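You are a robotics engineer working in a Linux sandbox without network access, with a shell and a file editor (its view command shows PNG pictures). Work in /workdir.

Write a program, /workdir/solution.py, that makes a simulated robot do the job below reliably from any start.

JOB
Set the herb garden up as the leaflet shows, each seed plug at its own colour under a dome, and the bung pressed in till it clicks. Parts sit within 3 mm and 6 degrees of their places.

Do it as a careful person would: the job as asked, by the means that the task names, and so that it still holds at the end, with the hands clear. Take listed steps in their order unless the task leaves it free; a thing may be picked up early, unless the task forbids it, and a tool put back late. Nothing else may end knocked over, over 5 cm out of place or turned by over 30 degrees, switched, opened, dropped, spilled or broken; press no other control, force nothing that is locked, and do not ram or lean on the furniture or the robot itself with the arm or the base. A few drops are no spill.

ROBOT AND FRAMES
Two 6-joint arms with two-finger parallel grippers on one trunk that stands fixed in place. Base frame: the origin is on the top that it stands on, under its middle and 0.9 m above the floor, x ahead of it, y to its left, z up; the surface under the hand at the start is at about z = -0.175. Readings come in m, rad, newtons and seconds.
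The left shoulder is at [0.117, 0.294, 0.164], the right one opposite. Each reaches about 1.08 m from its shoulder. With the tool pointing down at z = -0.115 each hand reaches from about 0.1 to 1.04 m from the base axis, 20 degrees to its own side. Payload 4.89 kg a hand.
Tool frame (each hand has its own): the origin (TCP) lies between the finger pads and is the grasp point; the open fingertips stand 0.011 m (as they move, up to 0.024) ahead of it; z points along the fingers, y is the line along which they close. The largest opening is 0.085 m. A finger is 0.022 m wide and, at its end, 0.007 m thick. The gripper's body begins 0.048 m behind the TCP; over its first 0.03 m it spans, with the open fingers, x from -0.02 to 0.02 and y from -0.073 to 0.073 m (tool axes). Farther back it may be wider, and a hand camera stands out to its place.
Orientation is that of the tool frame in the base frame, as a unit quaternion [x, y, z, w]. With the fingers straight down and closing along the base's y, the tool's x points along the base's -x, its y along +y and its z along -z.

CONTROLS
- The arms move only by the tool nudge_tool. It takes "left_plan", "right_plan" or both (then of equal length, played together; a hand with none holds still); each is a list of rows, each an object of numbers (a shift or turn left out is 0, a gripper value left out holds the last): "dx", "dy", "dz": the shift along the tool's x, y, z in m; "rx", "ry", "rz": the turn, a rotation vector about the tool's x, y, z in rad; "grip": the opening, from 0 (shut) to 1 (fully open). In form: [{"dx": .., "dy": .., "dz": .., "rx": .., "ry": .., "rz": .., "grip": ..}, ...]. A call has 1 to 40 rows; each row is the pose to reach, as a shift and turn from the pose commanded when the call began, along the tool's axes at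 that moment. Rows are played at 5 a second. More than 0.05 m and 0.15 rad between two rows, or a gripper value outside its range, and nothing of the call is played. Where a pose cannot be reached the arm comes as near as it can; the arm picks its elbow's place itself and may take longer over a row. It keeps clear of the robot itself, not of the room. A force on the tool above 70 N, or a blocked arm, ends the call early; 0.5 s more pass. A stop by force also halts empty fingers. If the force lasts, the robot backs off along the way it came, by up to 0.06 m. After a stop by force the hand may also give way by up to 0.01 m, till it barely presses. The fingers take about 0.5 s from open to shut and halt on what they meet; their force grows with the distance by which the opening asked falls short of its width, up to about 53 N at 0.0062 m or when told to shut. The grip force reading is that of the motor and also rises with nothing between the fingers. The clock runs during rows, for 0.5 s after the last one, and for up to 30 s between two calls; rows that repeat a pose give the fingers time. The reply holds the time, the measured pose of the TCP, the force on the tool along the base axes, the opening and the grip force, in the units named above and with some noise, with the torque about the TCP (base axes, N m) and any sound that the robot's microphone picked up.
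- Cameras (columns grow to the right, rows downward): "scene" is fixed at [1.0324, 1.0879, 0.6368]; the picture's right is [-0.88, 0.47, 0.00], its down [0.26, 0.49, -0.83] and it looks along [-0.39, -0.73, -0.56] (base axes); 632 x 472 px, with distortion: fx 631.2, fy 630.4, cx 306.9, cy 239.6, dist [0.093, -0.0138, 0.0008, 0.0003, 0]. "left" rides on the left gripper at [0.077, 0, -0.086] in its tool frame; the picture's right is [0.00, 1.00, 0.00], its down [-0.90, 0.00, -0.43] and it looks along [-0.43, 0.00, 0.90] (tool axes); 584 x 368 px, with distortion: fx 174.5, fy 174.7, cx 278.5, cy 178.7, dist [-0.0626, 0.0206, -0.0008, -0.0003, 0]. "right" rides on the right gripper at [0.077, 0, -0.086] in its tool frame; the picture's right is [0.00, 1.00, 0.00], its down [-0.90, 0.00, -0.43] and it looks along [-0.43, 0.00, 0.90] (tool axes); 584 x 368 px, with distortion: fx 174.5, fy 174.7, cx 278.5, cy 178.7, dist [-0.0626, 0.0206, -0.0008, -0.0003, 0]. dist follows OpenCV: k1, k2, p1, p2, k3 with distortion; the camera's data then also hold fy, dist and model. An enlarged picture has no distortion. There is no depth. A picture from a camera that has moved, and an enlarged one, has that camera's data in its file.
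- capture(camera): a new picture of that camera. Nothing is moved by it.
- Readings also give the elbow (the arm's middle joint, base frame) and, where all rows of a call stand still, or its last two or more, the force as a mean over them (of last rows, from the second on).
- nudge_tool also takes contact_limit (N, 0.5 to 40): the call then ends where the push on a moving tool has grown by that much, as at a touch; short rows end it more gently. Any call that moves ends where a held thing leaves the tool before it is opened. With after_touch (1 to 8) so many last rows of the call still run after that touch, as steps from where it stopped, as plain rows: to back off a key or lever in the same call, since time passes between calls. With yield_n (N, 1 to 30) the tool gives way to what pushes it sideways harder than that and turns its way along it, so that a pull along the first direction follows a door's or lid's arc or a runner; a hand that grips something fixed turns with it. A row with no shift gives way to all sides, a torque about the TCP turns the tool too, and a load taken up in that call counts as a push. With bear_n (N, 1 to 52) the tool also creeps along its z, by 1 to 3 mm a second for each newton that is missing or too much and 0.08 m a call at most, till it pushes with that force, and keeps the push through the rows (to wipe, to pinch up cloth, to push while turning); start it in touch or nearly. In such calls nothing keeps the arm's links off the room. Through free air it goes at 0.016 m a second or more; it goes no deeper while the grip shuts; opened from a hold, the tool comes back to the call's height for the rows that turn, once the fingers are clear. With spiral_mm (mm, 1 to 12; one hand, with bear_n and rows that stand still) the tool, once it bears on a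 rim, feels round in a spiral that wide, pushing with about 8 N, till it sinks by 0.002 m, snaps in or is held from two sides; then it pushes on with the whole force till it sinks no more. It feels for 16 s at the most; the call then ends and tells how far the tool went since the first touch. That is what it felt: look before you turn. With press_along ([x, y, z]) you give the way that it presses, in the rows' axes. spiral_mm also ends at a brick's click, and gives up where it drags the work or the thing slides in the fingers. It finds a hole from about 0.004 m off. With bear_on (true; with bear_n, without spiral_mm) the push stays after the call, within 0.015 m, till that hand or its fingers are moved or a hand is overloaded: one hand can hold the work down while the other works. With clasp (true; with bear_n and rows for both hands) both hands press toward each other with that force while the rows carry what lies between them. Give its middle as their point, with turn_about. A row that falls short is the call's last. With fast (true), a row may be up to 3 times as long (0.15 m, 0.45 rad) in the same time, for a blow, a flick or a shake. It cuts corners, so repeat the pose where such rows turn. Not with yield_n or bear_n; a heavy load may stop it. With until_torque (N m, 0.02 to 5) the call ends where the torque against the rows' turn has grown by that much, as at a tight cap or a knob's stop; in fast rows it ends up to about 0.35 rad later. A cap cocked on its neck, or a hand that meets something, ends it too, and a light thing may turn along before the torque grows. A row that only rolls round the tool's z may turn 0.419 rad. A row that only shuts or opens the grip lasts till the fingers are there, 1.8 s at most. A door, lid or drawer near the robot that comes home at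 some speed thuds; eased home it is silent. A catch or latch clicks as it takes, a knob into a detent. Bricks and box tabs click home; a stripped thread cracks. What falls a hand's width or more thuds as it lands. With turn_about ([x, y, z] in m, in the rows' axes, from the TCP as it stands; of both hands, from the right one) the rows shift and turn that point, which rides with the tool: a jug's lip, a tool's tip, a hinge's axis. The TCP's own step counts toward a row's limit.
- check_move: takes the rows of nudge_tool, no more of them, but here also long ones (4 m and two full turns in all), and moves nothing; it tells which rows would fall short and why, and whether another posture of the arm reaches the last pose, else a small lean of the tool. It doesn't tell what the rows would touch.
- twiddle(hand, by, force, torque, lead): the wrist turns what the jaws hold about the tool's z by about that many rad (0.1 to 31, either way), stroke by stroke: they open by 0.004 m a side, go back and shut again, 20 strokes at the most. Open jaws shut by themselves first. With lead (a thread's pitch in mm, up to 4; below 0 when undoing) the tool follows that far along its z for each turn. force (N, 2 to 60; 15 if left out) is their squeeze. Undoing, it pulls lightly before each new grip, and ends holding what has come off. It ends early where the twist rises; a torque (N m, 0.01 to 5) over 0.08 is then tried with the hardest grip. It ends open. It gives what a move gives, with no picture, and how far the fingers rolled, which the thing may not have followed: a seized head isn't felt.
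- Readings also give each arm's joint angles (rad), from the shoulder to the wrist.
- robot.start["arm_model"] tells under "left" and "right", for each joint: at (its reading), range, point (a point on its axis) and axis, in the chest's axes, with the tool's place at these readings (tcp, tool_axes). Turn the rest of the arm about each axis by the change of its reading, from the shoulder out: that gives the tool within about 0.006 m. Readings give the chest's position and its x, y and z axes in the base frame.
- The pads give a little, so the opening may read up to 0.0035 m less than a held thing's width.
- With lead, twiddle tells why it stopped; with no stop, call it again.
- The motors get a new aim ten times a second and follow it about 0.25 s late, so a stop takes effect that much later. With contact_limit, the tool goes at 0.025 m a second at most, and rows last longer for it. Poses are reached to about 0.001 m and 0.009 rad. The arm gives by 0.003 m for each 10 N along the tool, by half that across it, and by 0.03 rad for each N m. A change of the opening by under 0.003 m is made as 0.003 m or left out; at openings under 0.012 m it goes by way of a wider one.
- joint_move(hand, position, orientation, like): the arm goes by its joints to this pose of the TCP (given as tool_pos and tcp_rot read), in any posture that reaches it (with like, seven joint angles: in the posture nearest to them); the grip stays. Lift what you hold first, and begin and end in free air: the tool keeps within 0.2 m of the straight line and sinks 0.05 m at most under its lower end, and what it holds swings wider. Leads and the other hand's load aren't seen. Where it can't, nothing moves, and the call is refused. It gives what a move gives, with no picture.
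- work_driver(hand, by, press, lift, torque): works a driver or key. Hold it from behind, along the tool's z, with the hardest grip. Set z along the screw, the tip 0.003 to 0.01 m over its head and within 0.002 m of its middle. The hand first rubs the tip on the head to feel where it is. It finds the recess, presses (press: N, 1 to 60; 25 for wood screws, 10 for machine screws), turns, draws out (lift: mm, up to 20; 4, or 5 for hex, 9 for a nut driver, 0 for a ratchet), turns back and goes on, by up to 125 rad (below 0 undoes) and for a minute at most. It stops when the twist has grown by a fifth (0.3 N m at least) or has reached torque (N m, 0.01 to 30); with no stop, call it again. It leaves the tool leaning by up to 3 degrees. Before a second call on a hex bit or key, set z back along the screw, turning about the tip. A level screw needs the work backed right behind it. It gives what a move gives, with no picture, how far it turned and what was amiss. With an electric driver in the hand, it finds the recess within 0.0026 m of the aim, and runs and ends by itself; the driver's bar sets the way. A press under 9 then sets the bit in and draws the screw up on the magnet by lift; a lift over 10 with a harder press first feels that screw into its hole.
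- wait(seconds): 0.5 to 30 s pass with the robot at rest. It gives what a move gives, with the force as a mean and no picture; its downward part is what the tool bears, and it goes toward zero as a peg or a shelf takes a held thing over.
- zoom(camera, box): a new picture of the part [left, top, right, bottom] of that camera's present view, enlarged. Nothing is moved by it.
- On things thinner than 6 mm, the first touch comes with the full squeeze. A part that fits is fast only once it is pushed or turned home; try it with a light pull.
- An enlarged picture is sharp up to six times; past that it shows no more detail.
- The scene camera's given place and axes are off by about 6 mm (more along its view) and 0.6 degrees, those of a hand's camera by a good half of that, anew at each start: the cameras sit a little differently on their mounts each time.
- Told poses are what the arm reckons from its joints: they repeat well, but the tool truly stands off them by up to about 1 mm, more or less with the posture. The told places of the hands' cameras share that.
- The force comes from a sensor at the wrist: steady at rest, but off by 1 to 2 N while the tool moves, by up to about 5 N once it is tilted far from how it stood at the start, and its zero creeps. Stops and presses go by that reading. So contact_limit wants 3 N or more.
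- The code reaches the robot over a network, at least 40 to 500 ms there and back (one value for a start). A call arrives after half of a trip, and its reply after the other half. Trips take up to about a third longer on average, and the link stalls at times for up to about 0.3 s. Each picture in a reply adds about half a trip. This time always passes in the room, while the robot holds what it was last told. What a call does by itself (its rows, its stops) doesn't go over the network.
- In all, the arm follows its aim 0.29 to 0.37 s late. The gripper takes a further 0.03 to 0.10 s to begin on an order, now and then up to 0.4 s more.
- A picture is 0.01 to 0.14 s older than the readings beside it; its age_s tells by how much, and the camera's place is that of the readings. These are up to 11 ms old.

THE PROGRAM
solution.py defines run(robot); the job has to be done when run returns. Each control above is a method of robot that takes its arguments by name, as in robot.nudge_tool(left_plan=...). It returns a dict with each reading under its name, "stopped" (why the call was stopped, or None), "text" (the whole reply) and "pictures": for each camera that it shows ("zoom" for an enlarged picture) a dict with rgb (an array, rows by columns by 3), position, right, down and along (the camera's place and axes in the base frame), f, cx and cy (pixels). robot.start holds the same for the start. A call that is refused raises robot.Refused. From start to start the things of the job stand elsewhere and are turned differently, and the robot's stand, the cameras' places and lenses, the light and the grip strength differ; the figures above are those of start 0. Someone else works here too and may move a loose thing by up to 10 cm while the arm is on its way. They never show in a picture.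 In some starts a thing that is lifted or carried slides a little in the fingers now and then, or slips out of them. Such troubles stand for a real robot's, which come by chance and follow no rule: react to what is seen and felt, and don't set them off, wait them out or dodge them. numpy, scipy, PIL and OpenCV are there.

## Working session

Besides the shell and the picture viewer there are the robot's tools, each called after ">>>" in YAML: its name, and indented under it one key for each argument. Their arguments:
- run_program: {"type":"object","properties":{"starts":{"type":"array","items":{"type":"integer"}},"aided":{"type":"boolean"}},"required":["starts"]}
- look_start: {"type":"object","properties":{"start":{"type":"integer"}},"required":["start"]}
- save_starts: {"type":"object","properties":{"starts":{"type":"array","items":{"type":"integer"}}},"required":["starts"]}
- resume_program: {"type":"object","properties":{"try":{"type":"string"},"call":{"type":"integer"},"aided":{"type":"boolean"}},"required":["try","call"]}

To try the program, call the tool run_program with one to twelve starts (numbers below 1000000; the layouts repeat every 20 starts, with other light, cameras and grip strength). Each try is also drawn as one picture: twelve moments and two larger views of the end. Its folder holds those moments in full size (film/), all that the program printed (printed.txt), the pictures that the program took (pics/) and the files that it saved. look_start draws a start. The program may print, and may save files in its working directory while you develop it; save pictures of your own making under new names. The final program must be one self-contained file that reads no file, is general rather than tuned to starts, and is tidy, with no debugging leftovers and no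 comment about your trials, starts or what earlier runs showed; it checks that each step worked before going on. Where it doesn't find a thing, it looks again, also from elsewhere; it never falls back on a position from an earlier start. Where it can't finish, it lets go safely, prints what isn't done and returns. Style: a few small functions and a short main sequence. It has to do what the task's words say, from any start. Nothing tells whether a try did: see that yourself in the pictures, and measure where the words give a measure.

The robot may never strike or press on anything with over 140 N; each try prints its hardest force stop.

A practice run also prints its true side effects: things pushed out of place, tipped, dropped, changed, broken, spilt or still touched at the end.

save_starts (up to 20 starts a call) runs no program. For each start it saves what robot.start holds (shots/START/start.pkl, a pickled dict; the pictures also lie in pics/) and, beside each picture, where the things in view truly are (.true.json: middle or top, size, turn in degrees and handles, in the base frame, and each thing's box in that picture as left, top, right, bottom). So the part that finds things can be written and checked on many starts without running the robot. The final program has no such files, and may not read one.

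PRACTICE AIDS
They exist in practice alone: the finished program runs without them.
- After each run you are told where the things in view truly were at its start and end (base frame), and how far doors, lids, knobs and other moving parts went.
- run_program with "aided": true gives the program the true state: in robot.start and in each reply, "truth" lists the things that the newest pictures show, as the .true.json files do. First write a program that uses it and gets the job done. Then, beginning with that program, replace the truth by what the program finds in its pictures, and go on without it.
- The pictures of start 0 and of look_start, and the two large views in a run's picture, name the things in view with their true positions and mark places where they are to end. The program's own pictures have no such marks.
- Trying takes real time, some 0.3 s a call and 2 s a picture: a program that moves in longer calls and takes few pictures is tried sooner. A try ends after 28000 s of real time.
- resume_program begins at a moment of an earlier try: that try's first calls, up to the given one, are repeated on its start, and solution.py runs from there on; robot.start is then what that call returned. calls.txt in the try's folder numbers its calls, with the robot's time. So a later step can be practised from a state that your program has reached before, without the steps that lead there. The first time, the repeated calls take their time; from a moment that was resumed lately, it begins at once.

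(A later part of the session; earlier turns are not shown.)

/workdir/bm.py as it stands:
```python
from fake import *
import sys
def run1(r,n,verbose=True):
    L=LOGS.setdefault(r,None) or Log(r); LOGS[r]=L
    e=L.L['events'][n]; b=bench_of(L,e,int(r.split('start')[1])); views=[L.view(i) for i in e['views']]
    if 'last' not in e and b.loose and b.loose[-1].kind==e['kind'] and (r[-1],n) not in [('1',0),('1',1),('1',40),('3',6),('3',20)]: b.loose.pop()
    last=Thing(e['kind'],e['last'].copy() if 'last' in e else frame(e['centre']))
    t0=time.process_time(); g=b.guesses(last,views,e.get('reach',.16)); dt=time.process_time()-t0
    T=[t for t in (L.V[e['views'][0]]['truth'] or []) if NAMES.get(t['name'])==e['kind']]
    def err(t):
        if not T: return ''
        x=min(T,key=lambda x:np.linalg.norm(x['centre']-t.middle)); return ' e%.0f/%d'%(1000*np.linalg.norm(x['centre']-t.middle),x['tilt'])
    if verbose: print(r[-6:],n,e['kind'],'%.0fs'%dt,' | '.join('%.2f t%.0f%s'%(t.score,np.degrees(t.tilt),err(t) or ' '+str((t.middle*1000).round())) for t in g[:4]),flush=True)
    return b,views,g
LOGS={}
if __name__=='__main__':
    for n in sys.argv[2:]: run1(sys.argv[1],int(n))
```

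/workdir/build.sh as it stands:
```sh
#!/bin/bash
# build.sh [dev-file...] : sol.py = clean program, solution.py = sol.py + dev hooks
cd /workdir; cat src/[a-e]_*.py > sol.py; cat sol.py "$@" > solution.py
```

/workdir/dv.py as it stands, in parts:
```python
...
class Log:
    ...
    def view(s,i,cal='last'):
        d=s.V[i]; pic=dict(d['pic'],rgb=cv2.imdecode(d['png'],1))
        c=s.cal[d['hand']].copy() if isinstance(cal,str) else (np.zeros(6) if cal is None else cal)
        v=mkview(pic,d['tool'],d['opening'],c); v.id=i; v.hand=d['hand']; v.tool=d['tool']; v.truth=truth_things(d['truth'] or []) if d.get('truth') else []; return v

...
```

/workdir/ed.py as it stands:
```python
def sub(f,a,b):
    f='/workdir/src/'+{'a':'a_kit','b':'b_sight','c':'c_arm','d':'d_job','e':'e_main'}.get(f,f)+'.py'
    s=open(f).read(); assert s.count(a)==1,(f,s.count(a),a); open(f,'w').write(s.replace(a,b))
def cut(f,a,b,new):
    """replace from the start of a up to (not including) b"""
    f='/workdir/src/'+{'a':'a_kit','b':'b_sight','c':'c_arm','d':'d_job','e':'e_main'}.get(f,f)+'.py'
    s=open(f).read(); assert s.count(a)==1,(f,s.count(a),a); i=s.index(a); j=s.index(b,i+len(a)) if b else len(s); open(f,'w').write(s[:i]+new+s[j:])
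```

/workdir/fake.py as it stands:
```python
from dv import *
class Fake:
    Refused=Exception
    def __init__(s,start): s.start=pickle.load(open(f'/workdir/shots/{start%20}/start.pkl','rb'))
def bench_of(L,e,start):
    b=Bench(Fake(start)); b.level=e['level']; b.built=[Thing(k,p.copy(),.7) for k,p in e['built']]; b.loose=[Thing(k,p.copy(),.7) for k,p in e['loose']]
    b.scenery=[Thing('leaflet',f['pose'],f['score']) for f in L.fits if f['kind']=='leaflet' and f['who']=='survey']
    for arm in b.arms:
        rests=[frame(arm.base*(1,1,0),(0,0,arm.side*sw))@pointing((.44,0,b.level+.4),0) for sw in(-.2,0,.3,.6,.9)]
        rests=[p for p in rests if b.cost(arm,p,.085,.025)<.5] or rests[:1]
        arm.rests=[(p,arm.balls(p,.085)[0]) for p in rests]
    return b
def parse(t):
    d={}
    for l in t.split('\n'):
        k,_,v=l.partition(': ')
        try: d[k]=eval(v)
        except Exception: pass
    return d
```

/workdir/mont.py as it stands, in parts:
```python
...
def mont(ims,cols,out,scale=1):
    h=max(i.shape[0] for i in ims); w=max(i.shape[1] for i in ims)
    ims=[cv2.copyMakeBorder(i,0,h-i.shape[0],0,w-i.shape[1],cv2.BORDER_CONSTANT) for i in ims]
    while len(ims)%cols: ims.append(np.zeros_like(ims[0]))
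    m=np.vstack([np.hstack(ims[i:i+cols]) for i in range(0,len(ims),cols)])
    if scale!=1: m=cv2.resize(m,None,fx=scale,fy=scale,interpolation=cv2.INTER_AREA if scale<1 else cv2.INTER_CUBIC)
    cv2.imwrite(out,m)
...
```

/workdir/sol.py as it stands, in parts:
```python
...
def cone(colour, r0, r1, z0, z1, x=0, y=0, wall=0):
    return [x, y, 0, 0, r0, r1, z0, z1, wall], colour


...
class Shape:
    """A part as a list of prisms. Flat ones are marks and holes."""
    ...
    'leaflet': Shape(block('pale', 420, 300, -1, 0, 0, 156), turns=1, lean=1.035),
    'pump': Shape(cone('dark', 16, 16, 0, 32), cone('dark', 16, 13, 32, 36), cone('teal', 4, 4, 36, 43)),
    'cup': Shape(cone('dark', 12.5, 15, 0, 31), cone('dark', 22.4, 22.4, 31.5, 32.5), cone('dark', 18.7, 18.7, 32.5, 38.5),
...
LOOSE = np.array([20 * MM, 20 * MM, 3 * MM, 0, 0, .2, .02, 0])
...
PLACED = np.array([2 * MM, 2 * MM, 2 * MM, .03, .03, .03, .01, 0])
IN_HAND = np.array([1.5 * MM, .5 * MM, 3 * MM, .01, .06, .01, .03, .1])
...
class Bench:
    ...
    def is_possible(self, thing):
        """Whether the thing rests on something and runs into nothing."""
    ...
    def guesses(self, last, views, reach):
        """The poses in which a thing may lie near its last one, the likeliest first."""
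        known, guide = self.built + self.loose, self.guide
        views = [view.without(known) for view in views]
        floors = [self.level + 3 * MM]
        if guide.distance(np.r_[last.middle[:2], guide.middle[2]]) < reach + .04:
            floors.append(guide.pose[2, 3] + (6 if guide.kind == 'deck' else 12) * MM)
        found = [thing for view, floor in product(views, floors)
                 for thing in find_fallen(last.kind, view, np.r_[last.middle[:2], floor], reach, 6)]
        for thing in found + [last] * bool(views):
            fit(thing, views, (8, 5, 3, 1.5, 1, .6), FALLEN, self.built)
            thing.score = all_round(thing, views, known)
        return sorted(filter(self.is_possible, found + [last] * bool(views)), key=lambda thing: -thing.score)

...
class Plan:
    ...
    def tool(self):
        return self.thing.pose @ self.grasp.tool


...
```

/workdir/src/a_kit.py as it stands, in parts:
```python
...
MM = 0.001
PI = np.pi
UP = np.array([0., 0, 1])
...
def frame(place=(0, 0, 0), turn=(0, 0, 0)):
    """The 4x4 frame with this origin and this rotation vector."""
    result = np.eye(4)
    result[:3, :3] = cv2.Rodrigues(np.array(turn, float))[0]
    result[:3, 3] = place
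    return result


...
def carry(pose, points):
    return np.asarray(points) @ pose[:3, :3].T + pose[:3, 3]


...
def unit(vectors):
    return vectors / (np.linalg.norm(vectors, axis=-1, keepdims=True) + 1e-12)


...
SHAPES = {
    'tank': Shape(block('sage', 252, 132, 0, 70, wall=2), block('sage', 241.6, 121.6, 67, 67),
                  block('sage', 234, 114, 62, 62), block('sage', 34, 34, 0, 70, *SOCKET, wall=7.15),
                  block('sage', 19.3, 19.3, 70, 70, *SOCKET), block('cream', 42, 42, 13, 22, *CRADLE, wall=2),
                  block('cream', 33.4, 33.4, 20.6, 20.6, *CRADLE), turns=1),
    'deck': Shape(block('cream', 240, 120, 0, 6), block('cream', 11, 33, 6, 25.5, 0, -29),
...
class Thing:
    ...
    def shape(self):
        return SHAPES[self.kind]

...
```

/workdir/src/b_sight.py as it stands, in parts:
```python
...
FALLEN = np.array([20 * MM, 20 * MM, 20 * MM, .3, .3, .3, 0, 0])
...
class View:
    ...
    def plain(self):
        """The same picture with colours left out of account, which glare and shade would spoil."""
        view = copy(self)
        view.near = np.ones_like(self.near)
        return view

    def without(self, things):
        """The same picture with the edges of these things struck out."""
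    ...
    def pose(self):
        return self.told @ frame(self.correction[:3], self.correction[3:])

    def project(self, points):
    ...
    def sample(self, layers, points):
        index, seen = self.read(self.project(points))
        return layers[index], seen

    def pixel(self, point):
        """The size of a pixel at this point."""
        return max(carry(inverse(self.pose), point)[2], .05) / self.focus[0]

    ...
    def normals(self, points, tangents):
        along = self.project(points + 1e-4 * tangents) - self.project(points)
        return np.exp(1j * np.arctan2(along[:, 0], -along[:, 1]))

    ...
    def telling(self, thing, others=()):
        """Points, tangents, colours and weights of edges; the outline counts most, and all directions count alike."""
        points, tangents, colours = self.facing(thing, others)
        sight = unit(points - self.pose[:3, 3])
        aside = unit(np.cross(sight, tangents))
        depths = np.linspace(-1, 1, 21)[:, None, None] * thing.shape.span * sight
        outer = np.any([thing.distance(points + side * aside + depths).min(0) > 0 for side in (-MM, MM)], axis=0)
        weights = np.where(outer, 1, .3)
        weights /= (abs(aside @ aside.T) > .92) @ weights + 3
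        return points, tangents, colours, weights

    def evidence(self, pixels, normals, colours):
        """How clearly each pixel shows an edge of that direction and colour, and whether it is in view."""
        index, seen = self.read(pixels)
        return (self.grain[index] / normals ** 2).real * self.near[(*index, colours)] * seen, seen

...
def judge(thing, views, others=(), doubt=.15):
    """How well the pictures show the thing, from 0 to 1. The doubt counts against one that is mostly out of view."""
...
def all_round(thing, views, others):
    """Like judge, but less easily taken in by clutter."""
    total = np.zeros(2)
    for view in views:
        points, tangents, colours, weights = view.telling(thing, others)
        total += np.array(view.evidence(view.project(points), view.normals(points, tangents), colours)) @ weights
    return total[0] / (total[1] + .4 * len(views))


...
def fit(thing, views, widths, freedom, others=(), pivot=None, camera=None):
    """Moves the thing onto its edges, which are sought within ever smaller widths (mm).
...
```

```bash
cd /workdir && cat > b2.py <<'E'
from bm import *
for a in sys.argv[2:]:
    b,views,g=run1(sys.argv[1],int(a),False); e=LOGS[sys.argv[1]].L['events'][int(a)]
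    T=[t for t in LOGS[sys.argv[1]].V[e['views'][0]]['truth'] if NAMES.get(t['name'])==e['kind']]
    T=[t for t in T if t['tilt']>5] or T
    x=min(T,key=lambda t:np.linalg.norm(t['centre']-e['centre'])) if T else dict(centre=g[0].middle if g else e['centre'],tilt=180)
    last=Thing(e['kind'],frame(x['centre']+np.array([.004,-.004,0]))@frame(-SHAPES[e['kind']].middle)); t0=time.process_time()
    g2=b.guesses(last,views,last.shape.span/2+.01); dt=time.process_time()-t0
    known=b.built+b.loose; vs=[v.without(known) for v in views]
    best=max((Thing(e['kind'],frame(x['centre'],(0,0,y))@frame(turn=(0,np.radians(x['tilt']),0))@frame(-last.shape.middle)) for y in np.arange(0,6.28,.2)),key=lambda t:all_round(t,vs,known))
    fit(best,vs,(3,1.5,1),FALLEN,b.built)
    print(sys.argv[1][-1],a,e['kind'],'true t%d: %.2f t%.0f j%.2f %s'%(x['tilt'],all_round(best,vs,known),np.degrees(best.tilt),best.score,b.is_possible(best)),'%.0fs:'%dt,' | '.join('%.2f t%.0f e%.0f j%.2f'%(t.score,np.degrees(t.tilt),1000*np.linalg.norm(t.middle-x['centre']),judge(t,vs,known)) for t in g2[:4]),flush=True)
E
export OMP_NUM_THREADS=1; (python b2.py 016_start1 0 1 37 40 42 45 49 64 75 > v/o1.txt &  python b2.py 016_start3 0 2 3 6 14 16 19 23 28 36 > v/o2.txt; wait); cat v/o1.txt v/o2.txt
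```

```text
1 0 pump true t90: 0.34 t90 j0.28 True 9s: 0.54 t129 e15 j0.50 | 0.53 t148 e9 j0.53 | 0.46 t148 e10 j0.47 | 0.44 t145 e13 j0.46
1 1 pump true t90: 0.35 t89 j0.28 True 9s: 0.50 t154 e5 j0.46 | 0.49 t150 e8 j0.48 | 0.47 t151 e9 j0.47 | 0.45 t156 e11 j0.43
1 37 cup true t45: 0.46 t46 j0.46 True 12s: 0.48 t45 e3 j0.47 | 0.47 t45 e2 j0.46 | 0.39 t119 e7 j0.36 | 0.38 t24 e6 j0.34
1 40 cup true t75: 0.42 t75 j0.46 True 7s: 0.50 t71 e2 j0.45 | 0.46 t126 e4 j0.35 | 0.40 t51 e4 j0.30 | 0.38 t46 e7 j0.29
1 42 cup true t75: 0.45 t75 j0.38 True 7s: 0.47 t71 e1 j0.39 | 0.44 t135 e2 j0.37 | 0.43 t81 e2 j0.39 | 0.43 t134 e4 j0.31
1 45 green true t86: 0.43 t87 j0.51 True 7s: 0.45 t114 e5 j0.37 | 0.44 t87 e1 j0.51 | 0.35 t51 e8 j0.26 | 0.34 t43 e17 j0.24
1 49 green true t86: 0.53 t87 j0.54 True 7s: 0.55 t89 e2 j0.55 | 0.53 t87 e1 j0.54 | 0.53 t86 e1 j0.54 | 0.38 t33 e20 j0.29
1 64 yellow true t86: 0.47 t87 j0.49 True 7s: 0.47 t91 e3 j0.48 | 0.46 t136 e22 j0.39 | 0.29 t156 e24 j0.35 | 0.28 t167 e27 j0.32
1 75 bung true t180: 0.55 t179 j0.58 True 4s: 0.55 t179 e4 j0.57 | 0.55 t179 e4 j0.57 | 0.55 t179 e4 j0.57 | 0.37 t24 e5 j0.38
3 0 pump true t0: 0.27 t2 j0.35 True 9s: 0.28 t10 e3 j0.35 | 0.27 t6 e2 j0.35 | 0.26 t19 e5 j0.33 | 0.26 t151 e15 j0.30
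3 2 cup true t6: 0.63 t7 j0.60 True 7s: 0.61 t174 e5 j0.59 | 0.60 t32 e4 j0.56 | 0.60 t20 e3 j0.60 | 0.59 t168 e15 j0.60
3 3 cup true t75: 0.51 t76 j0.41 True 8s: 0.55 t78 e1 j0.47 | 0.36 t1 e23 j0.34 | 0.36 t148 e12 j0.34 | 0.34 t173 e8 j0.31
3 6 cup true t75: 0.40 t76 j0.39 True 8s: 0.50 t166 e6 j0.44 | 0.31 t24 e15 j0.27 | 0.29 t148 e21 j0.28 | 0.29 t20 e25 j0.24
3 14 yellow true t86: 0.51 t85 j0.56 True 8s: 0.53 t85 e1 j0.56 | 0.48 t100 e3 j0.50 | 0.46 t173 e28 j0.42 | 0.41 t140 e20 j0.34
3 16 purple true t86: 0.38 t87 j0.40 True 8s: 0.44 t113 e13 j0.38 | 0.39 t176 e25 j0.35 | 0.35 t175 e27 j0.34 | 0.28 t41 e21 j0.22
3 19 blue true t86: 0.49 t85 j0.54 True 8s: 0.47 t86 e3 j0.53 | 0.46 t86 e4 j0.52 | 0.38 t174 e29 j0.38 | 0.38 t128 e14 j0.33
3 23 blue true t86: 0.42 t87 j0.49 True 8s: 0.41 t85 e0 j0.49 | 0.38 t116 e10 j0.35 | 0.35 t176 e27 j0.32 | 0.34 t166 e21 j0.32
3 28 dome true t180: 0.74 t176 j0.73 True 11s: 0.81 t146 e3 j0.78 | 0.81 t159 e6 j0.77 | 0.80 t166 e2 j0.78 | 0.79 t156 e2 j0.77
3 36 dome true t180: 0.70 t180 j0.69 True 6s: 0.71 t169 e3 j0.70 | 0.71 t173 e2 j0.69 | 0.68 t158 e8 j0.66 | 0.67 t159 e3 j0.65
```

```bash
cd /workdir && cat > b3.py <<'E'
from bm import *
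ims=[]
for a in sys.argv[1:]:
    r,n=a.split(':'); n=int(n); L=LOGS.setdefault(r,None) or Log(r); LOGS[r]=L; e=L.L['events'][n]; b=bench_of(L,e,int(r.split('start')[1])); views=[L.view(i) for i in e['views']]
    if 'last' not in e and b.loose and b.loose[-1].kind==e['kind'] and (r[-1],n) not in [('1',0),('1',1),('1',40),('3',6),('3',20)]: b.loose.pop()
    T=[t for t in L.V[e['views'][0]]['truth'] if NAMES.get(t['name'])==e['kind']]; T=[t for t in T if t['tilt']>5] or T
    x=min(T,key=lambda t:np.linalg.norm(t['centre']-e['centre'])); known=b.built+b.loose; vs=[v.without(known) for v in views]
    best=max((Thing(e['kind'],frame(x['centre'],(0,0,y))@frame(turn=(0,np.radians(x['tilt']),0))@frame(-SHAPES[e['kind']].middle)) for y in np.arange(0,6.28,.2)),key=lambda t:all_round(t,vs,known))
    fit(best,vs,(3,1.5,1),FALLEN,b.built)
    for v in vs:
        P,Tn,C,W=v.telling(best,known); U=v.project(P); ev,seen=v.evidence(U,v.normals(P,Tn),C); ev2,_=v.plain().evidence(U,v.normals(P,Tn),C)
        sc=400/(2.8*best.shape.span/v.pixel(best.middle)); c=v.project(best.middle); M=np.array([[sc,0,200-sc*c[0]],[0,sc,200-sc*c[1]]]); im=cv2.warpAffine(np.ascontiguousarray(v.rgb[...,::-1]),M,(400,400),flags=cv2.INTER_CUBIC)
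        for u,q,q2,w in zip(U,ev,ev2,W): cv2.circle(im,tuple(np.int32((u-c)*sc+200)),max(int(np.sqrt(w)*16),1),(255,0,255) if q!=q2 else (0,int(255*max(q,0)),int(255*(1-max(q,0)))),-1)
        cv2.putText(im,'%.2f %.2f W%.1f'%(all_round(best,[v],known),all_round(best,[v.plain()],known),W.sum()),(5,20),0,.6,(0,255,255),1); ims.append(im)
mont(ims,4,'v/a.png',1)
E
python b3.py 016_start1:0 016_start1:40 016_start3:16 016_start3:0
```

```text
(no output)
```

View /workdir/v/a.png

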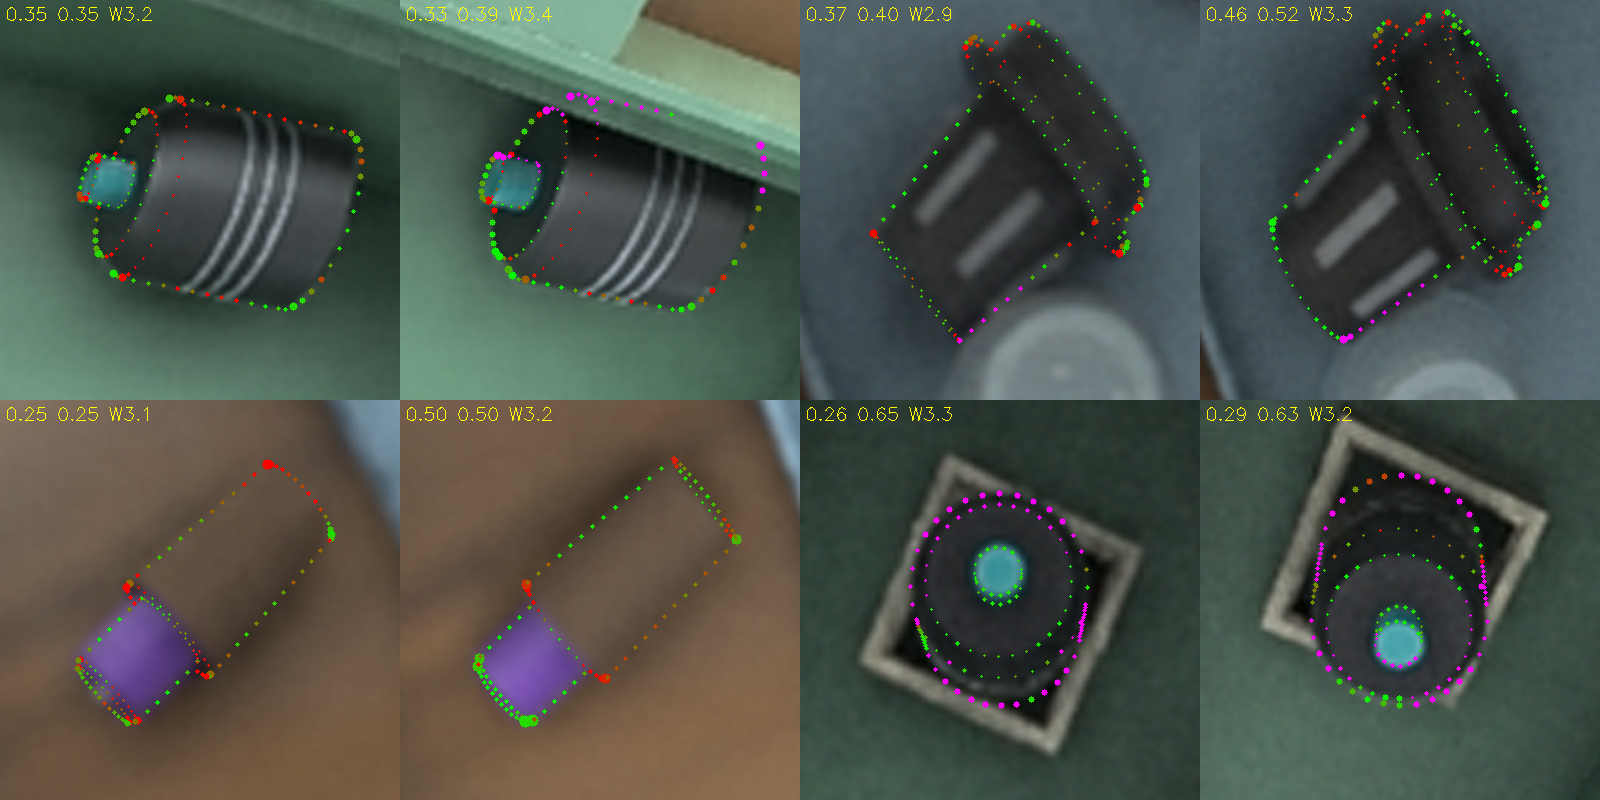

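```bash
cd /workdir && python - <<'E'
from ed import *
sub('b','''        aside = unit(np.cross(sight, tangents))
''','''        across = np.cross(sight, tangents)
        aside = unit(across)
''')
sub('b','''        weights = np.where(outer, 1, .3)
        weights /= (abs(aside @ aside.T) > .92) @ weights + 3
''','''        weights = np.where(outer, 1, .4) * (across ** 2).sum(1)
        weights /= (abs(aside @ aside.T) > .85) @ weights + 8
''')
sub('b','''        total += np.array(view.evidence(view.project(points), view.normals(points, tangents), colours)) @ weights
    return total[0] / (total[1] + .4 * len(views))
''','''        evidence, seen = view.evidence(view.project(points), view.normals(points, tangents), colours)
        total += np.array([evidence, seen * (.3 + .7 * view.sample(view.near[..., -1], points)[0])]) @ weights
    return total[0] / (total[1] + .3 * len(views))
''')
E
./build.sh; python - <<'E'
from fake import *
# stripes of the pump: profile along the axis
from bm import *
L=Log('016_start1'); e=L.L['events'][0]; b=bench_of(L,e,1); vs=[L.view(i) for i in e['views']]; c=[0.546, 0.004, -0.147]
best=max((Thing('pump',frame(c,(0,0,y))@frame(turn=(0,PI/2,0))@frame(-SHAPES['pump'].middle)) for y in np.arange(0,6.28,.2)),key=lambda t:all_round(t,vs,b.built)); fit(best,vs,(3,1.5,1),FALLEN,b.built)
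for v in vs:
    z=np.arange(0,36,.5); up=best.pose[2,:3]; up=unit(up*(1,1,0))
    print(' '.join('%.1f:%d'%(a,g) for a,g in zip(z,v.sample(v.image,carry(best.pose,up*.016+z[:,None]*UP*MM))[0].mean(1)) if 5<a<24))
E
export OMP_NUM_THREADS=1; (python b2.py 016_start1 0 1 37 40 42 45 49 64 75 > v/o1.txt &  python b2.py 016_start3 0 2 3 6 14 16 19 23 28 36 > v/o2.txt; wait); cat v/o1.txt v/o2.txt
```

```text
5.5:145 6.0:145 6.5:145 7.0:145 7.5:145 8.0:145 8.5:146 9.0:146 9.5:146 10.0:146 10.5:149 11.0:149 11.5:162 12.0:172 12.5:172 13.0:159 13.5:159 14.0:151 14.5:151 15.0:160 15.5:177 16.0:177 16.5:174 17.0:174 17.5:155 18.0:155 18.5:154 19.0:154 19.5:169 20.0:181 20.5:181 21.0:169 21.5:169 22.0:154 22.5:154 23.0:153 23.5:153
5.5:133 6.0:133 6.5:133 7.0:134 7.5:134 8.0:134 8.5:134 9.0:134 9.5:133 10.0:133 10.5:135 11.0:135 11.5:158 12.0:163 12.5:163 13.0:146 13.5:146 14.0:134 14.5:134 15.0:141 15.5:168 16.0:168 16.5:162 17.0:162 17.5:143 18.0:143 18.5:138 19.0:154 19.5:154 20.0:175 20.5:175 21.0:158 21.5:140 22.0:140 22.5:135 23.0:135 23.5:135
1 0 pump true t90: 0.35 t90 j0.28 True 9s: 0.53 t129 e15 j0.50 | 0.49 t141 e3 j0.43 | 0.48 t148 e10 j0.47 | 0.43 t145 e13 j0.46
1 1 pump true t90: 0.38 t89 j0.28 True 9s: 0.49 t150 e8 j0.48 | 0.48 t156 e11 j0.43 | 0.47 t154 e5 j0.46 | 0.47 t136 e15 j0.43
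1 37 cup true t45: 0.57 t44 j0.45 True 12s: 0.56 t45 e3 j0.47 | 0.56 t45 e2 j0.46 | 0.44 t24 e6 j0.34 | 0.42 t145 e11 j0.34
1 40 cup true t75: 0.54 t75 j0.46 True 7s: 0.54 t70 e1 j0.45 | 0.53 t63 e4 j0.41 | 0.53 t63 e4 j0.41 | 0.47 t126 e4 j0.35
1 42 cup true t75: 0.48 t75 j0.38 True 7s: 0.51 t70 e1 j0.40 | 0.47 t83 e3 j0.38 | 0.42 t139 e2 j0.36 | 0.40 t134 e4 j0.31
1 45 green true t86: 0.67 t87 j0.51 True 7s: 0.67 t87 e1 j0.51 | 0.67 t86 e1 j0.50 | 0.44 t115 e6 j0.37 | 0.38 t51 e8 j0.26
1 49 green true t86: 0.66 t87 j0.54 True 7s: 0.66 t86 e1 j0.54 | 0.66 t87 e1 j0.54 | 0.57 t104 e4 j0.47 | 0.37 t141 e20 j0.36
1 64 yellow true t86: 0.56 t87 j0.46 True 7s: 0.57 t86 e1 j0.48 | 0.56 t87 e2 j0.50 | 0.45 t136 e22 j0.39 | 0.41 t170 e26 j0.40
1 75 bung true t180: 0.55 t179 j0.58 True 4s: 0.55 t179 e0 j0.57 | 0.53 t172 e4 j0.57 | 0.52 t21 e1 j0.52 | 0.41 t21 e1 j0.40
3 0 pump true t0: 0.45 t2 j0.35 True 9s: 0.46 t11 e4 j0.34 | 0.45 t1 e1 j0.34 | 0.44 t1 e1 j0.34 | 0.44 t2 e1 j0.33
3 2 cup true t6: 0.70 t7 j0.60 True 7s: 0.66 t20 e3 j0.60 | 0.64 t32 e4 j0.56 | 0.64 t174 e5 j0.59 | 0.63 t168 e15 j0.60
3 3 cup true t75: 0.55 t76 j0.41 True 8s: 0.55 t78 e1 j0.46 | 0.50 t66 e5 j0.44 | 0.38 t135 e30 j0.33 | 0.37 t1 e23 j0.34
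3 6 cup true t75: 0.46 t76 j0.39 True 8s: 0.51 t62 e7 j0.41 | 0.50 t167 e10 j0.46 | 0.39 t138 e5 j0.34 | 0.32 t31 e16 j0.29
3 14 yellow true t86: 0.68 t85 j0.56 True 8s: 0.69 t85 e1 j0.55 | 0.68 t86 e1 j0.55 | 0.59 t109 e6 j0.50 | 0.47 t173 e28 j0.42
3 16 purple true t86: 0.48 t87 j0.40 True 8s: 0.49 t84 e1 j0.39 | 0.48 t84 e1 j0.39 | 0.45 t113 e13 j0.38 | 0.38 t176 e25 j0.35
3 19 blue true t86: 0.66 t85 j0.54 True 8s: 0.65 t86 e3 j0.53 | 0.64 t85 e4 j0.52 | 0.38 t128 e14 j0.33 | 0.37 t175 e28 j0.36
3 23 blue true t86: 0.65 t87 j0.49 True 8s: 0.65 t86 e0 j0.50 | 0.65 t85 e0 j0.49 | 0.52 t105 e6 j0.41 | 0.43 t117 e11 j0.36
3 28 dome true t180: 0.78 t175 j0.78 True 10s: 0.80 t171 e1 j0.80 | 0.79 t159 e6 j0.78 | 0.79 t156 e4 j0.79 | 0.76 t167 e4 j0.75
3 36 dome true t180: 0.69 t180 j0.69 True 6s: 0.70 t173 e2 j0.69 | 0.70 t169 e3 j0.70 | 0.67 t162 e3 j0.69 | 0.61 t170 e5 j0.64
```

```bash
cd /workdir && cp sol.py sol_old.py && python - <<'E'
from ed import *
sub('a','''    'pump': Shape(cone('dark', 16, 16, 0, 32), cone('dark', 16, 13, 32, 36), cone('teal', 4, 4, 36, 43)),''',
'''    'pump': Shape(cone('dark', 16, 16, 0, 32), *[cone('dark', 16.1, 16.1, z, z) for z in (12, 16, 20)],
                  cone('dark', 16, 13, 32, 36), cone('teal', 4, 4, 36, 43)),''')
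sub('d','''            thing.score = all_round(thing, views, known)
''','''            steady = min(abs(thing.tilt - tilt) for tilt in (0, 1.37, 1.53, PI)) < .1
            thing.score = all_round(thing, views, known) * (1 if steady else .87)
''')
E
./build.sh; export OMP_NUM_THREADS=1; (python bm.py 016_start1 0 1 32 37 40 42 45 49 64 75 > v/o1.txt &  python bm.py 016_start3 0 2 3 6 14 16 19 23 28 36 37 > v/o2.txt; wait); cat v/o1.txt v/o2.txt; python b2.py 016_start1 0 1; python - <<'E'
from dv import *
import sol_old,sol
for r in ('015_start0','015_start2','016_start3','010_start3','010_start5','011_start0','011_start4'):
    L=Log(r)
    for f in L.fits:
        if f['kind']=='pump' and f['who'] in('inspect','measure','sits_right'):
            v=L.view(f['views'][0]); out=[]
            for S in (sol_old.SHAPES['pump'],Shape(cone('dark', 16, 16, 0, 32), *[cone('dark', 16.1, 16.1, z, z) for z in (12, 16, 20)],cone('dark', 16, 13, 32, 36), cone('teal', 4, 4, 36, 43))):
                sol.SHAPES['pump']=S; t=Thing('pump',f['first'].copy())
                if f['who']=='measure': fit(t,[v.plain()],(8,4,2,1,.6,.4),IN_HAND,pivot=v.tool@frame((0,0,.015)))
                else: fit(t,[v.plain()],(8,4,2,1,.6),LOOSE if f['who']=='inspect' else PLACED)
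                out.append('%s t%.1f %.2f'%((t.middle*1000).round(1),np.degrees(t.tilt),t.score))
            print(r,f['who'],*out)
E
```

```text
start1 0 pump 10s 0.40 t150 e8/90 | 0.40 t152 e7/90 | 0.30 t165 e10/90 | 0.25 t154 e122/90
start1 1 pump 10s 0.45 t160 e12/90 | 0.40 t153 e10/90 | 0.31 t166 e7/90 | 0.29 t172 e4/90
start1 32 deck 11s 0.88 t2 e1/2 | 0.88 t2 e1/2 | 0.88 t2 e1/2 | 0.88 t2 e1/2
start1 37 cup 11s 0.48 t33 e2/45 | 0.38 t131 e6/45 | 0.15 t42 e28/45 | 0.14 t13 e29/0
start1 40 cup 12s 0.42 t122 e3/75 | 0.35 t133 e2/75 | 0.33 t156 e82/75 | 0.28 t139 e49/75
start1 42 cup 7s 0.34 t131 e6/75 | 0.26 t4 e12/75 | 0.09 t47 e33/75
start1 45 green 7s 0.67 t86 e1/86 | 0.67 t86 e1/86 | 0.29 t164 e84/86 | 0.25 t179 e100/86
start1 49 green 12s 0.66 t87 e1/86 | 0.46 t112 e8/86 | 0.20 t23 e30/86 | 0.19 t160 e21/86
start1 64 yellow 11s 0.42 t107 e10/86 | 0.29 t146 e156/86 | 0.27 t146 e170/86 | 0.26 t165 e132/86
start1 75 bung 4s 0.42 t10 [ 730. -139. -166.] | 0.29 t23 [ 731. -139. -165.] | 0.25 t101 [ 728. -135. -162.] | 0.08 t102 [ 741. -153. -153.]
start3 0 pump 10s 0.37 t9 e3/0 | 0.36 t7 e2/0 | 0.29 t166 e189/0 | 0.29 t166 e189/0
start3 2 cup 6s 0.62 t175 e10/6 | 0.52 t170 e6/6 | 0.48 t129 e19/0 | 0.48 t175 e4/0
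start3 3 cup 7s 0.55 t77 e2/75 | 0.34 t154 e144/75 | 0.34 t145 e30/75 | 0.26 t158 e16/75
start3 6 cup 13s 0.35 t32 e4/75 | 0.24 t31 e21/75 | 0.17 t123 e49/0 | 0.17 t164 e33/0
start3 14 yellow 7s 0.69 t85 e1/86 | 0.55 t98 e5/86 | 0.36 t178 e171/86 | 0.33 t17 e17/86
start3 16 purple 14s 0.49 t84 e1/86 | 0.32 t94 e5/86 | 0.20 t30 e44/86 | 0.13 t168 e151/86
start3 19 blue 8s 0.66 t87 e1/86 | 0.65 t85 e4/86 | 0.21 t162 e20/86 | 0.17 t11 e24/86
start3 23 blue 14s 0.66 t88 e1/86 | 0.55 t93 e3/86 | 0.12 t160 e195/86
start3 28 dome 10s 0.70 t173 [ 499.  110. -155.] | 0.69 t167 [ 501.  108. -152.] | 0.60 t142 [ 496.  109. -147.] | 0.57 t87 [ 499.  104. -148.]
start3 36 dome 6s 0.69 t174 e2/180 | 0.48 t25 e9/180 | 0.34 t7 e8/180 | 0.24 t88 e148/180
start3 37 bung 6s 0.34 t100 [ 798. -350. -165.] | 0.05 t92 [ 807. -326. -162.]
1 0 pump true t90: 0.39 t88 j0.33 True 11s: 0.50 t151 e11 j0.58 | 0.49 t150 e11 j0.53 | 0.42 t127 e12 j0.40 | 0.41 t32 e6 j0.37
1 1 pump true t90: 0.40 t89 j0.33 True 11s: 0.52 t148 e13 j0.60 | 0.51 t149 e12 j0.59 | 0.49 t160 e12 j0.47 | 0.43 t157 e6 j0.46
015_start0 inspect [ 636.  -155.8 -152.1] t0.0 0.71 [ 635.8 -155.9 -152.3] t0.0 0.70
015_start0 measure [ 522.7  -14.9 -104.7] t0.6 0.66 [ 522.8  -15.  -104.8] t0.4 0.69
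015_start0 sits_right [ 521.8  -15.2 -140.8] t0.6 0.64 [ 522.3  -14.8 -141. ] t1.4 0.60
015_start0 sits_right [ 521.7  -15.3 -140.6] t0.9 0.64 [ 522.2  -14.8 -141. ] t1.3 0.61
015_start2 inspect [ 622.4 -182.  -151.8] t0.0 0.76 [ 622.5 -182.2 -151.9] t0.0 0.75
015_start2 measure [ 605.   -54.9 -105.4] t0.5 0.66 [ 605.1  -55.  -105.3] t0.6 0.70
015_start2 sits_right [ 604.1  -55.3 -141.4] t0.4 0.68 [ 604.   -55.2 -141.2] t0.5 0.68
015_start2 sits_right [ 604.   -55.2 -141.2] t0.5 0.69 [ 604.3  -55.1 -141.2] t1.1 0.68
016_start3 inspect [ 628.9 -142.3 -149.7] t0.0 0.72 [ 628.9 -142.2 -149.9] t0.0 0.71
016_start3 inspect [ 513.7   -2.1 -139.2] t7.5 0.71 [ 513.7   -2.  -139.2] t7.5 0.70
016_start3 measure [ 5.152e+02 -4.000e-01 -1.054e+02] t6.0 0.59 [ 514.6   -1.  -105.2] t3.8 0.57
016_start3 sits_right [ 5.156e+02 -5.000e-01 -1.408e+02] t0.7 0.72 [ 5.154e+02 -4.000e-01 -1.408e+02] t1.4 0.71
016_start3 sits_right [ 5.156e+02 -5.000e-01 -1.409e+02] t0.8 0.72 [ 5.155e+02 -5.000e-01 -1.410e+02] t1.2 0.71
010_start3 inspect [ 628.8 -142.3 -150.3] t0.0 0.70 [ 628.9 -142.4 -150.4] t0.0 0.70
010_start3 measure [ 515.2   -1.1 -104.7] t0.6 0.66 [ 514.7   -1.4 -104.6] t0.5 0.66
010_start3 sits_right [ 514.4   -1.2 -141.2] t0.1 0.71 [ 514.3   -1.2 -141.1] t0.3 0.67
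010_start3 sits_right [ 514.4   -1.2 -141.1] t0.1 0.71 [ 514.3   -1.2 -141. ] t0.2 0.67
010_start5 inspect [ 618.2 -210.5 -151.6] t0.0 0.73 [ 618.2 -210.7 -151.9] t0.0 0.71
010_start5 measure [ 525.4  -53.8 -105. ] t0.6 0.68 [ 525.5  -53.8 -105. ] t0.6 0.70
010_start5 sits_right [ 525.   -54.5 -141.3] t0.3 0.70 [ 525.1  -54.4 -141.3] t0.9 0.68
010_start5 sits_right [ 524.9  -54.5 -141.2] t0.3 0.70 [ 525.1  -54.3 -141.3] t1.1 0.68
```

```bash
cd /workdir && ls && wc -l src/*.py && cat build.sh && cat src/a_kit.py
```

```text
armtest.py
b2.py
b3.py
bm.py
build.sh
bv.py
c1.py
cal1.pkl
ch.py
dev.py
dv.py
ed.py
explore_base.py
fake.py
fin.py
geo.py
inject.py
m1.py
m2.py
m3.py
m4.py
m5.py
m6.py
m7.py
mont.py
pics
runs
short.py
shots
sm.py
sol.py
sol_old.py
solution.py
src
start0
t1.py
t10.py
t11.py
t12.py
t2.py
t3.py
t4.py
t5.py
t6.py
t9.py
v
  235 src/a_kit.py
  347 src/b_sight.py
  186 src/c_arm.py
  281 src/d_job.py
  413 src/e_main.py
 1462 total
#!/bin/bash
# build.sh [dev-file...] : sol.py = clean program, solution.py = sol.py + dev hooks
cd /workdir; cat src/[a-e]_*.py > sol.py; cat sol.py "$@" > solution.py
"""Sets up the herb garden: pump, deck, net cups, seed plugs, domes, bung, post and lamp.

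Every part is found by fitting its outline to pictures of the hand cameras. It is measured
again in the fingers, eased into its place by touch and then checked by sight.
Lengths are in metres, except in the tables of shapes, which are in millimetres.
"""
from collections import Counter
from contextlib import suppress
from copy import copy
from dataclasses import dataclass
from itertools import permutations, product

import cv2
import numpy as np
from scipy.ndimage import maximum_filter
from scipy.spatial.transform import Rotation

MM = 0.001
PI = np.pi
UP = np.array([0., 0, 1])


class Stuck(Exception):
    """The job cannot go on."""


class Slipped(Exception):
    """A part has left the fingers; the arguments are the poses from which it may have fallen."""


# ---------------------------------------------------------------- frames

def frame(place=(0, 0, 0), turn=(0, 0, 0)):
    """The 4x4 frame with this origin and this rotation vector."""
    result = np.eye(4)
    result[:3, :3] = cv2.Rodrigues(np.array(turn, float))[0]
    result[:3, 3] = place
    return result


def spin(yaw):
    return frame(turn=(0, 0, yaw))


def raised(pose, height):
    return frame((0, 0, height)) @ pose


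def carry(pose, points):
    return np.asarray(points) @ pose[:3, :3].T + pose[:3, 3]


def turn_of(pose):
    return Rotation.from_matrix(pose[:3, :3]).as_rotvec()


def gap(pose, other):
    return np.linalg.norm(pose[:3, 3] - other[:3, 3])


def unit(vectors):
    return vectors / (np.linalg.norm(vectors, axis=-1, keepdims=True) + 1e-12)


def wrap(angle):
    return (angle + PI) % (2 * PI) - PI


inverse = np.linalg.inv


# ---------------------------------------------------------------- the kit

# hue, its tolerance (degrees), least and most saturation, least and most brightness
COLOURS = {
    'sage': (142, 38, .12, .5, .15, 1), 'cream': (0, 360, 0, .28, .45, 1),
    'black': (0, 360, 0, .6, 0, .2), 'dark': (0, 360, 0, .8, 0, .55),
    'teal': (184, 16, .25, 1, .4, 1), 'orange': (33, 14, .48, 1, .62, 1),
    'green': (112, 20, .28, 1, .35, 1), 'yellow': (52, 12, .42, 1, .55, 1),
    'red': (2, 12, .58, 1, .45, 1), 'purple': (272, 24, .28, 1, .3, 1),
    'blue': (219, 11, .45, 1, .4, 1), 'pale': (0, 360, 0, .3, .3, 1),
    'any': (0, 360, 0, 1, 0, 1),
}
SEEDS = ('green', 'yellow', 'red', 'purple', 'blue')
KIT = ('pump', 'deck', *['cup'] * 5, *SEEDS, *['dome'] * 5, 'bung', 'post', 'lamp')


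def block(colour, width, depth, z0, z1, x=0, y=0, corner=0, wall=0):
    """An upright prism: a rectangle grown by a radius that may change from z0 to z1."""
    return [x, y, width / 2 - corner, depth / 2 - corner, corner, corner, z0, z1, wall], colour


def cone(colour, r0, r1, z0, z1, x=0, y=0, wall=0):
    return [x, y, 0, 0, r0, r1, z0, z1, wall], colour


def outline(x, y, half_x, half_y, radius, z):
    """Points with tangents round a rounded rectangle."""
    rows = []
    for k, (out, half) in enumerate([(half_x, half_y), (half_y, half_x)] * 2):
        normal, along = np.exp(.5j * PI * k), np.exp(.5j * PI * (k + 1))
        count = int(np.clip(half / (5 * MM), 4, 14))
        for s in np.linspace(-half, half, count + 2)[1:-1] if half else ():
            rows.append((normal * (out + radius) + along * s, along))
        count = 4 if half_x or radius < 6 * MM else 8
        for a in np.exp(.5j * PI * (np.arange(count) + .5) / count) if radius > 0 else ():
            rows.append((normal * (out + radius * a) + along * half, along * a))
    return np.array([[x + p.real, y + p.imag, z, t.real, t.imag, 0] for p, t in rows])


def line(start, end, pitch):
    start, end = np.array(start), np.array(end)
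    length = np.linalg.norm(end - start)
    steps = np.linspace(0, 1, int(np.clip(length / pitch, 3, 16)) + 2)[1:-1, None]
    return np.hstack([start + steps * (end - start), 0 * steps + (end - start) / length])


class Shape:
    """A part as a list of prisms. Flat ones are marks and holes."""

    def __init__(self, *pieces, turns=0, lean=0):
        self.prisms = np.array([piece[0] for piece in pieces], float) * MM
        self.colours = [list(COLOURS).index(piece[1]) for piece in pieces]
        self.solids = self.prisms[self.prisms[:, 7] > self.prisms[:, 6]]
        self.turns = turns      # ways round in which it looks the same; 0 for a round part
        self.stance = frame(turn=(lean, 0, 0))
        self.rims = np.vstack([self.tinted(rim, k) for k, p in enumerate(self.prisms) for rim in self.edges_of(*p)])
        self.rims = self.rims[np.unique(self.rims[:, :3].round(5), axis=0, return_index=True)[1]]
        self.crown = np.array([carry(spin(k), (.7 * self.prisms[-1, 5], 0, self.prisms[-1, 7])) for k in range(6)])
        self.radius = np.hypot(*self.rims[:, :2].T).max()
        self.pitch = np.clip(self.radius / 12, 2 * MM, 10 * MM)
        self.middle = (self.rims[:, :3].min(0) + self.rims[:, :3].max(0)) / 2
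        self.span = np.linalg.norm(self.rims[:, :3] - self.middle, axis=1).max()

    @staticmethod
    def edges_of(x, y, half_x, half_y, r0, r1, z0, z1, _):
        yield outline(x, y, half_x, half_y, r0, z0)
        yield outline(x, y, half_x, half_y, r1, z1)
        for a, b in product((x - half_x, x + half_x), (y - half_y, y + half_y)) if z1 > z0 and not r0 else ():
            yield line((a, b, z0), (a, b, z1), 8 * MM)

    def tinted(self, edge, prism):
        return np.c_[edge, np.full(len(edge), self.colours[prism])]

    def edges(self, eye):
        """Rows of point, tangent and colour: the rims, and the flanks of round pieces as the eye sees them."""
        rows = [self.rims]
        for k, (x, y, half_x, _, r0, r1, z0, z1, _) in enumerate(self.prisms):
            if half_x or z1 - z0 < 5 * MM:
                continue
            sight = complex(eye[0] - x, eye[1] - y)
            cosine = (r0 + (r1 - r0) * (eye[2] - z0) / (z1 - z0)) / max(abs(sight), 1e-6)
            for side in (-1, 1) if abs(cosine) < 1 else ():
                u = sight / abs(sight) * np.exp(1j * side * np.arccos(cosine))
                rows.append(self.tinted(line((x + r0 * u.real, y + r0 * u.imag, z0),
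                                             (x + r1 * u.real, y + r1 * u.imag, z1), 3 * MM), k))
        return np.vstack(rows)

    def distance(self, points):
        """From each point to the solid; below zero inside it."""
        x, y, half_x, half_y, r0, r1, z0, z1, wall = self.solids.T
        px, py, pz = (points[..., k, None] for k in range(3))
        dx, dy = abs(px - x) - half_x, abs(py - y) - half_y
        side = np.hypot(np.maximum(dx, 0), np.maximum(dy, 0)) + np.minimum(np.maximum(dx, dy), 0)
        side -= r0 + (r1 - r0) * np.clip((pz - z0) / (z1 - z0), 0, 1)
        side = np.where(wall > 0, abs(side + wall / 2) - wall / 2, side)
        end = np.maximum(z0 - pz, pz - z1)
        return (np.hypot(np.maximum(side, 0), np.maximum(end, 0)) + np.minimum(np.maximum(side, end), 0)).min(-1)


HOLES = [(-92, 24), (0, 24), (92, 24), (-46, -26), (46, -26)]
MARKS = [(x, 54 * np.sign(y)) for x, y in HOLES]
BUNG_HOLE, CRADLE, SOCKET = (100, -38), (-60, 0), (0, 83)

SHAPES = {
    'tank': Shape(block('sage', 252, 132, 0, 70, wall=2), block('sage', 241.6, 121.6, 67, 67),
                  block('sage', 234, 114, 62, 62), block('sage', 34, 34, 0, 70, *SOCKET, wall=7.15),
                  block('sage', 19.3, 19.3, 70, 70, *SOCKET), block('cream', 42, 42, 13, 22, *CRADLE, wall=2),
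                  block('cream', 33.4, 33.4, 20.6, 20.6, *CRADLE), turns=1),
    'deck': Shape(block('cream', 240, 120, 0, 6), block('cream', 11, 33, 6, 25.5, 0, -29),
                  cone('cream', 7.7, 7.7, 6, 6, *BUNG_HOLE), *[cone('cream', 16.5, 16.5, 6, 6, *h) for h in HOLES],
                  *[block('cream', 30, 7, 6, 6, *m) for m in MARKS], turns=1),
    'lamp': Shape(block('sage', 30, 30, 0, 26), block('sage', 21.5, 69, 0, 25, 0, -49.5),
                  block('sage', 170, 55, 0, 9, 0, -72, corner=20.5), turns=1),
    'post': Shape(block('any', 16, 16, 0, 142.7), block('pale', 11.8, 11.8, 145.5, 145.5), turns=4),
    'leaflet': Shape(block('pale', 420, 300, -1, 0, 0, 156), turns=1, lean=1.035),
    'pump': Shape(cone('dark', 16, 16, 0, 32), *[cone('dark', 16.1, 16.1, z, z) for z in (12, 16, 20)],
                  cone('dark', 16, 13, 32, 36), cone('teal', 4, 4, 36, 43)),
    'cup': Shape(cone('dark', 12.5, 15, 0, 31), cone('dark', 22.4, 22.4, 31.5, 32.5), cone('dark', 18.7, 18.7, 32.5, 38.5),
                 cone('dark', 18.7, 16.9, 38.5, 41.3), cone('black', 14.6, 14.6, 41.3, 41.3)),
    'dome': Shape(cone('pale', 22.3, 22.3, 0, 19), cone('pale', 22.3, 15.9, 19, 32.3), cone('pale', 11.8, 11.8, 32.3, 32.3)),
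    'bung': Shape(cone('orange', 7.4, 7.4, 0, 6), cone('orange', 11, 11, 6, 19.5), cone('orange', 11, 9.1, 19.5, 22.3)),
    **{seed: Shape(cone('dark', 9.7, 12.3, 0, 36), cone(seed, 8.5, 8.5, 36, 53.1), cone(seed, 8.5, 7.6, 53.1, 54.4))
       for seed in SEEDS},
}


@dataclass(eq=False)
class Thing:
    kind: str
    pose: np.ndarray
    score: float = 0

    @property
    def shape(self):
        return SHAPES[self.kind]

    @property
    def middle(self):
        return carry(self.pose, self.shape.middle)

    @property
    def tilt(self):
        return np.arccos(np.clip(self.pose[2, 2], -1, 1))

    def points(self):
        return carry(self.pose, self.shape.rims[:, :3])

    def distance(self, points):
        return self.shape.distance(carry(inverse(self.pose), points))

    def hides(self, points, sight, spread):
        """Which of the rising lines of sight from these points pass through the thing or close by it."""
        heights = self.points()[:, 2]
        enter, leave = (np.clip((z - points[:, 2:]) / np.maximum(sight[:, 2:], .05), MM, .3)
                        for z in (heights.min(), heights.max()))
        steps = enter + (leave - enter) * np.linspace(0, 1, 24) ** 2
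        return (self.distance(points[:, None] + sight[:, None] * steps[..., None]) < spread * steps - .15 * MM).any(1)

    def overlaps(self, other):
        """Whether this thing's axis runs into the other."""
        axis = carry(self.pose, np.linspace(.1, .9, 7)[:, None] * UP * self.shape.rims[:, 2].max())
        return other.distance(axis).min() < 2 * MM
```

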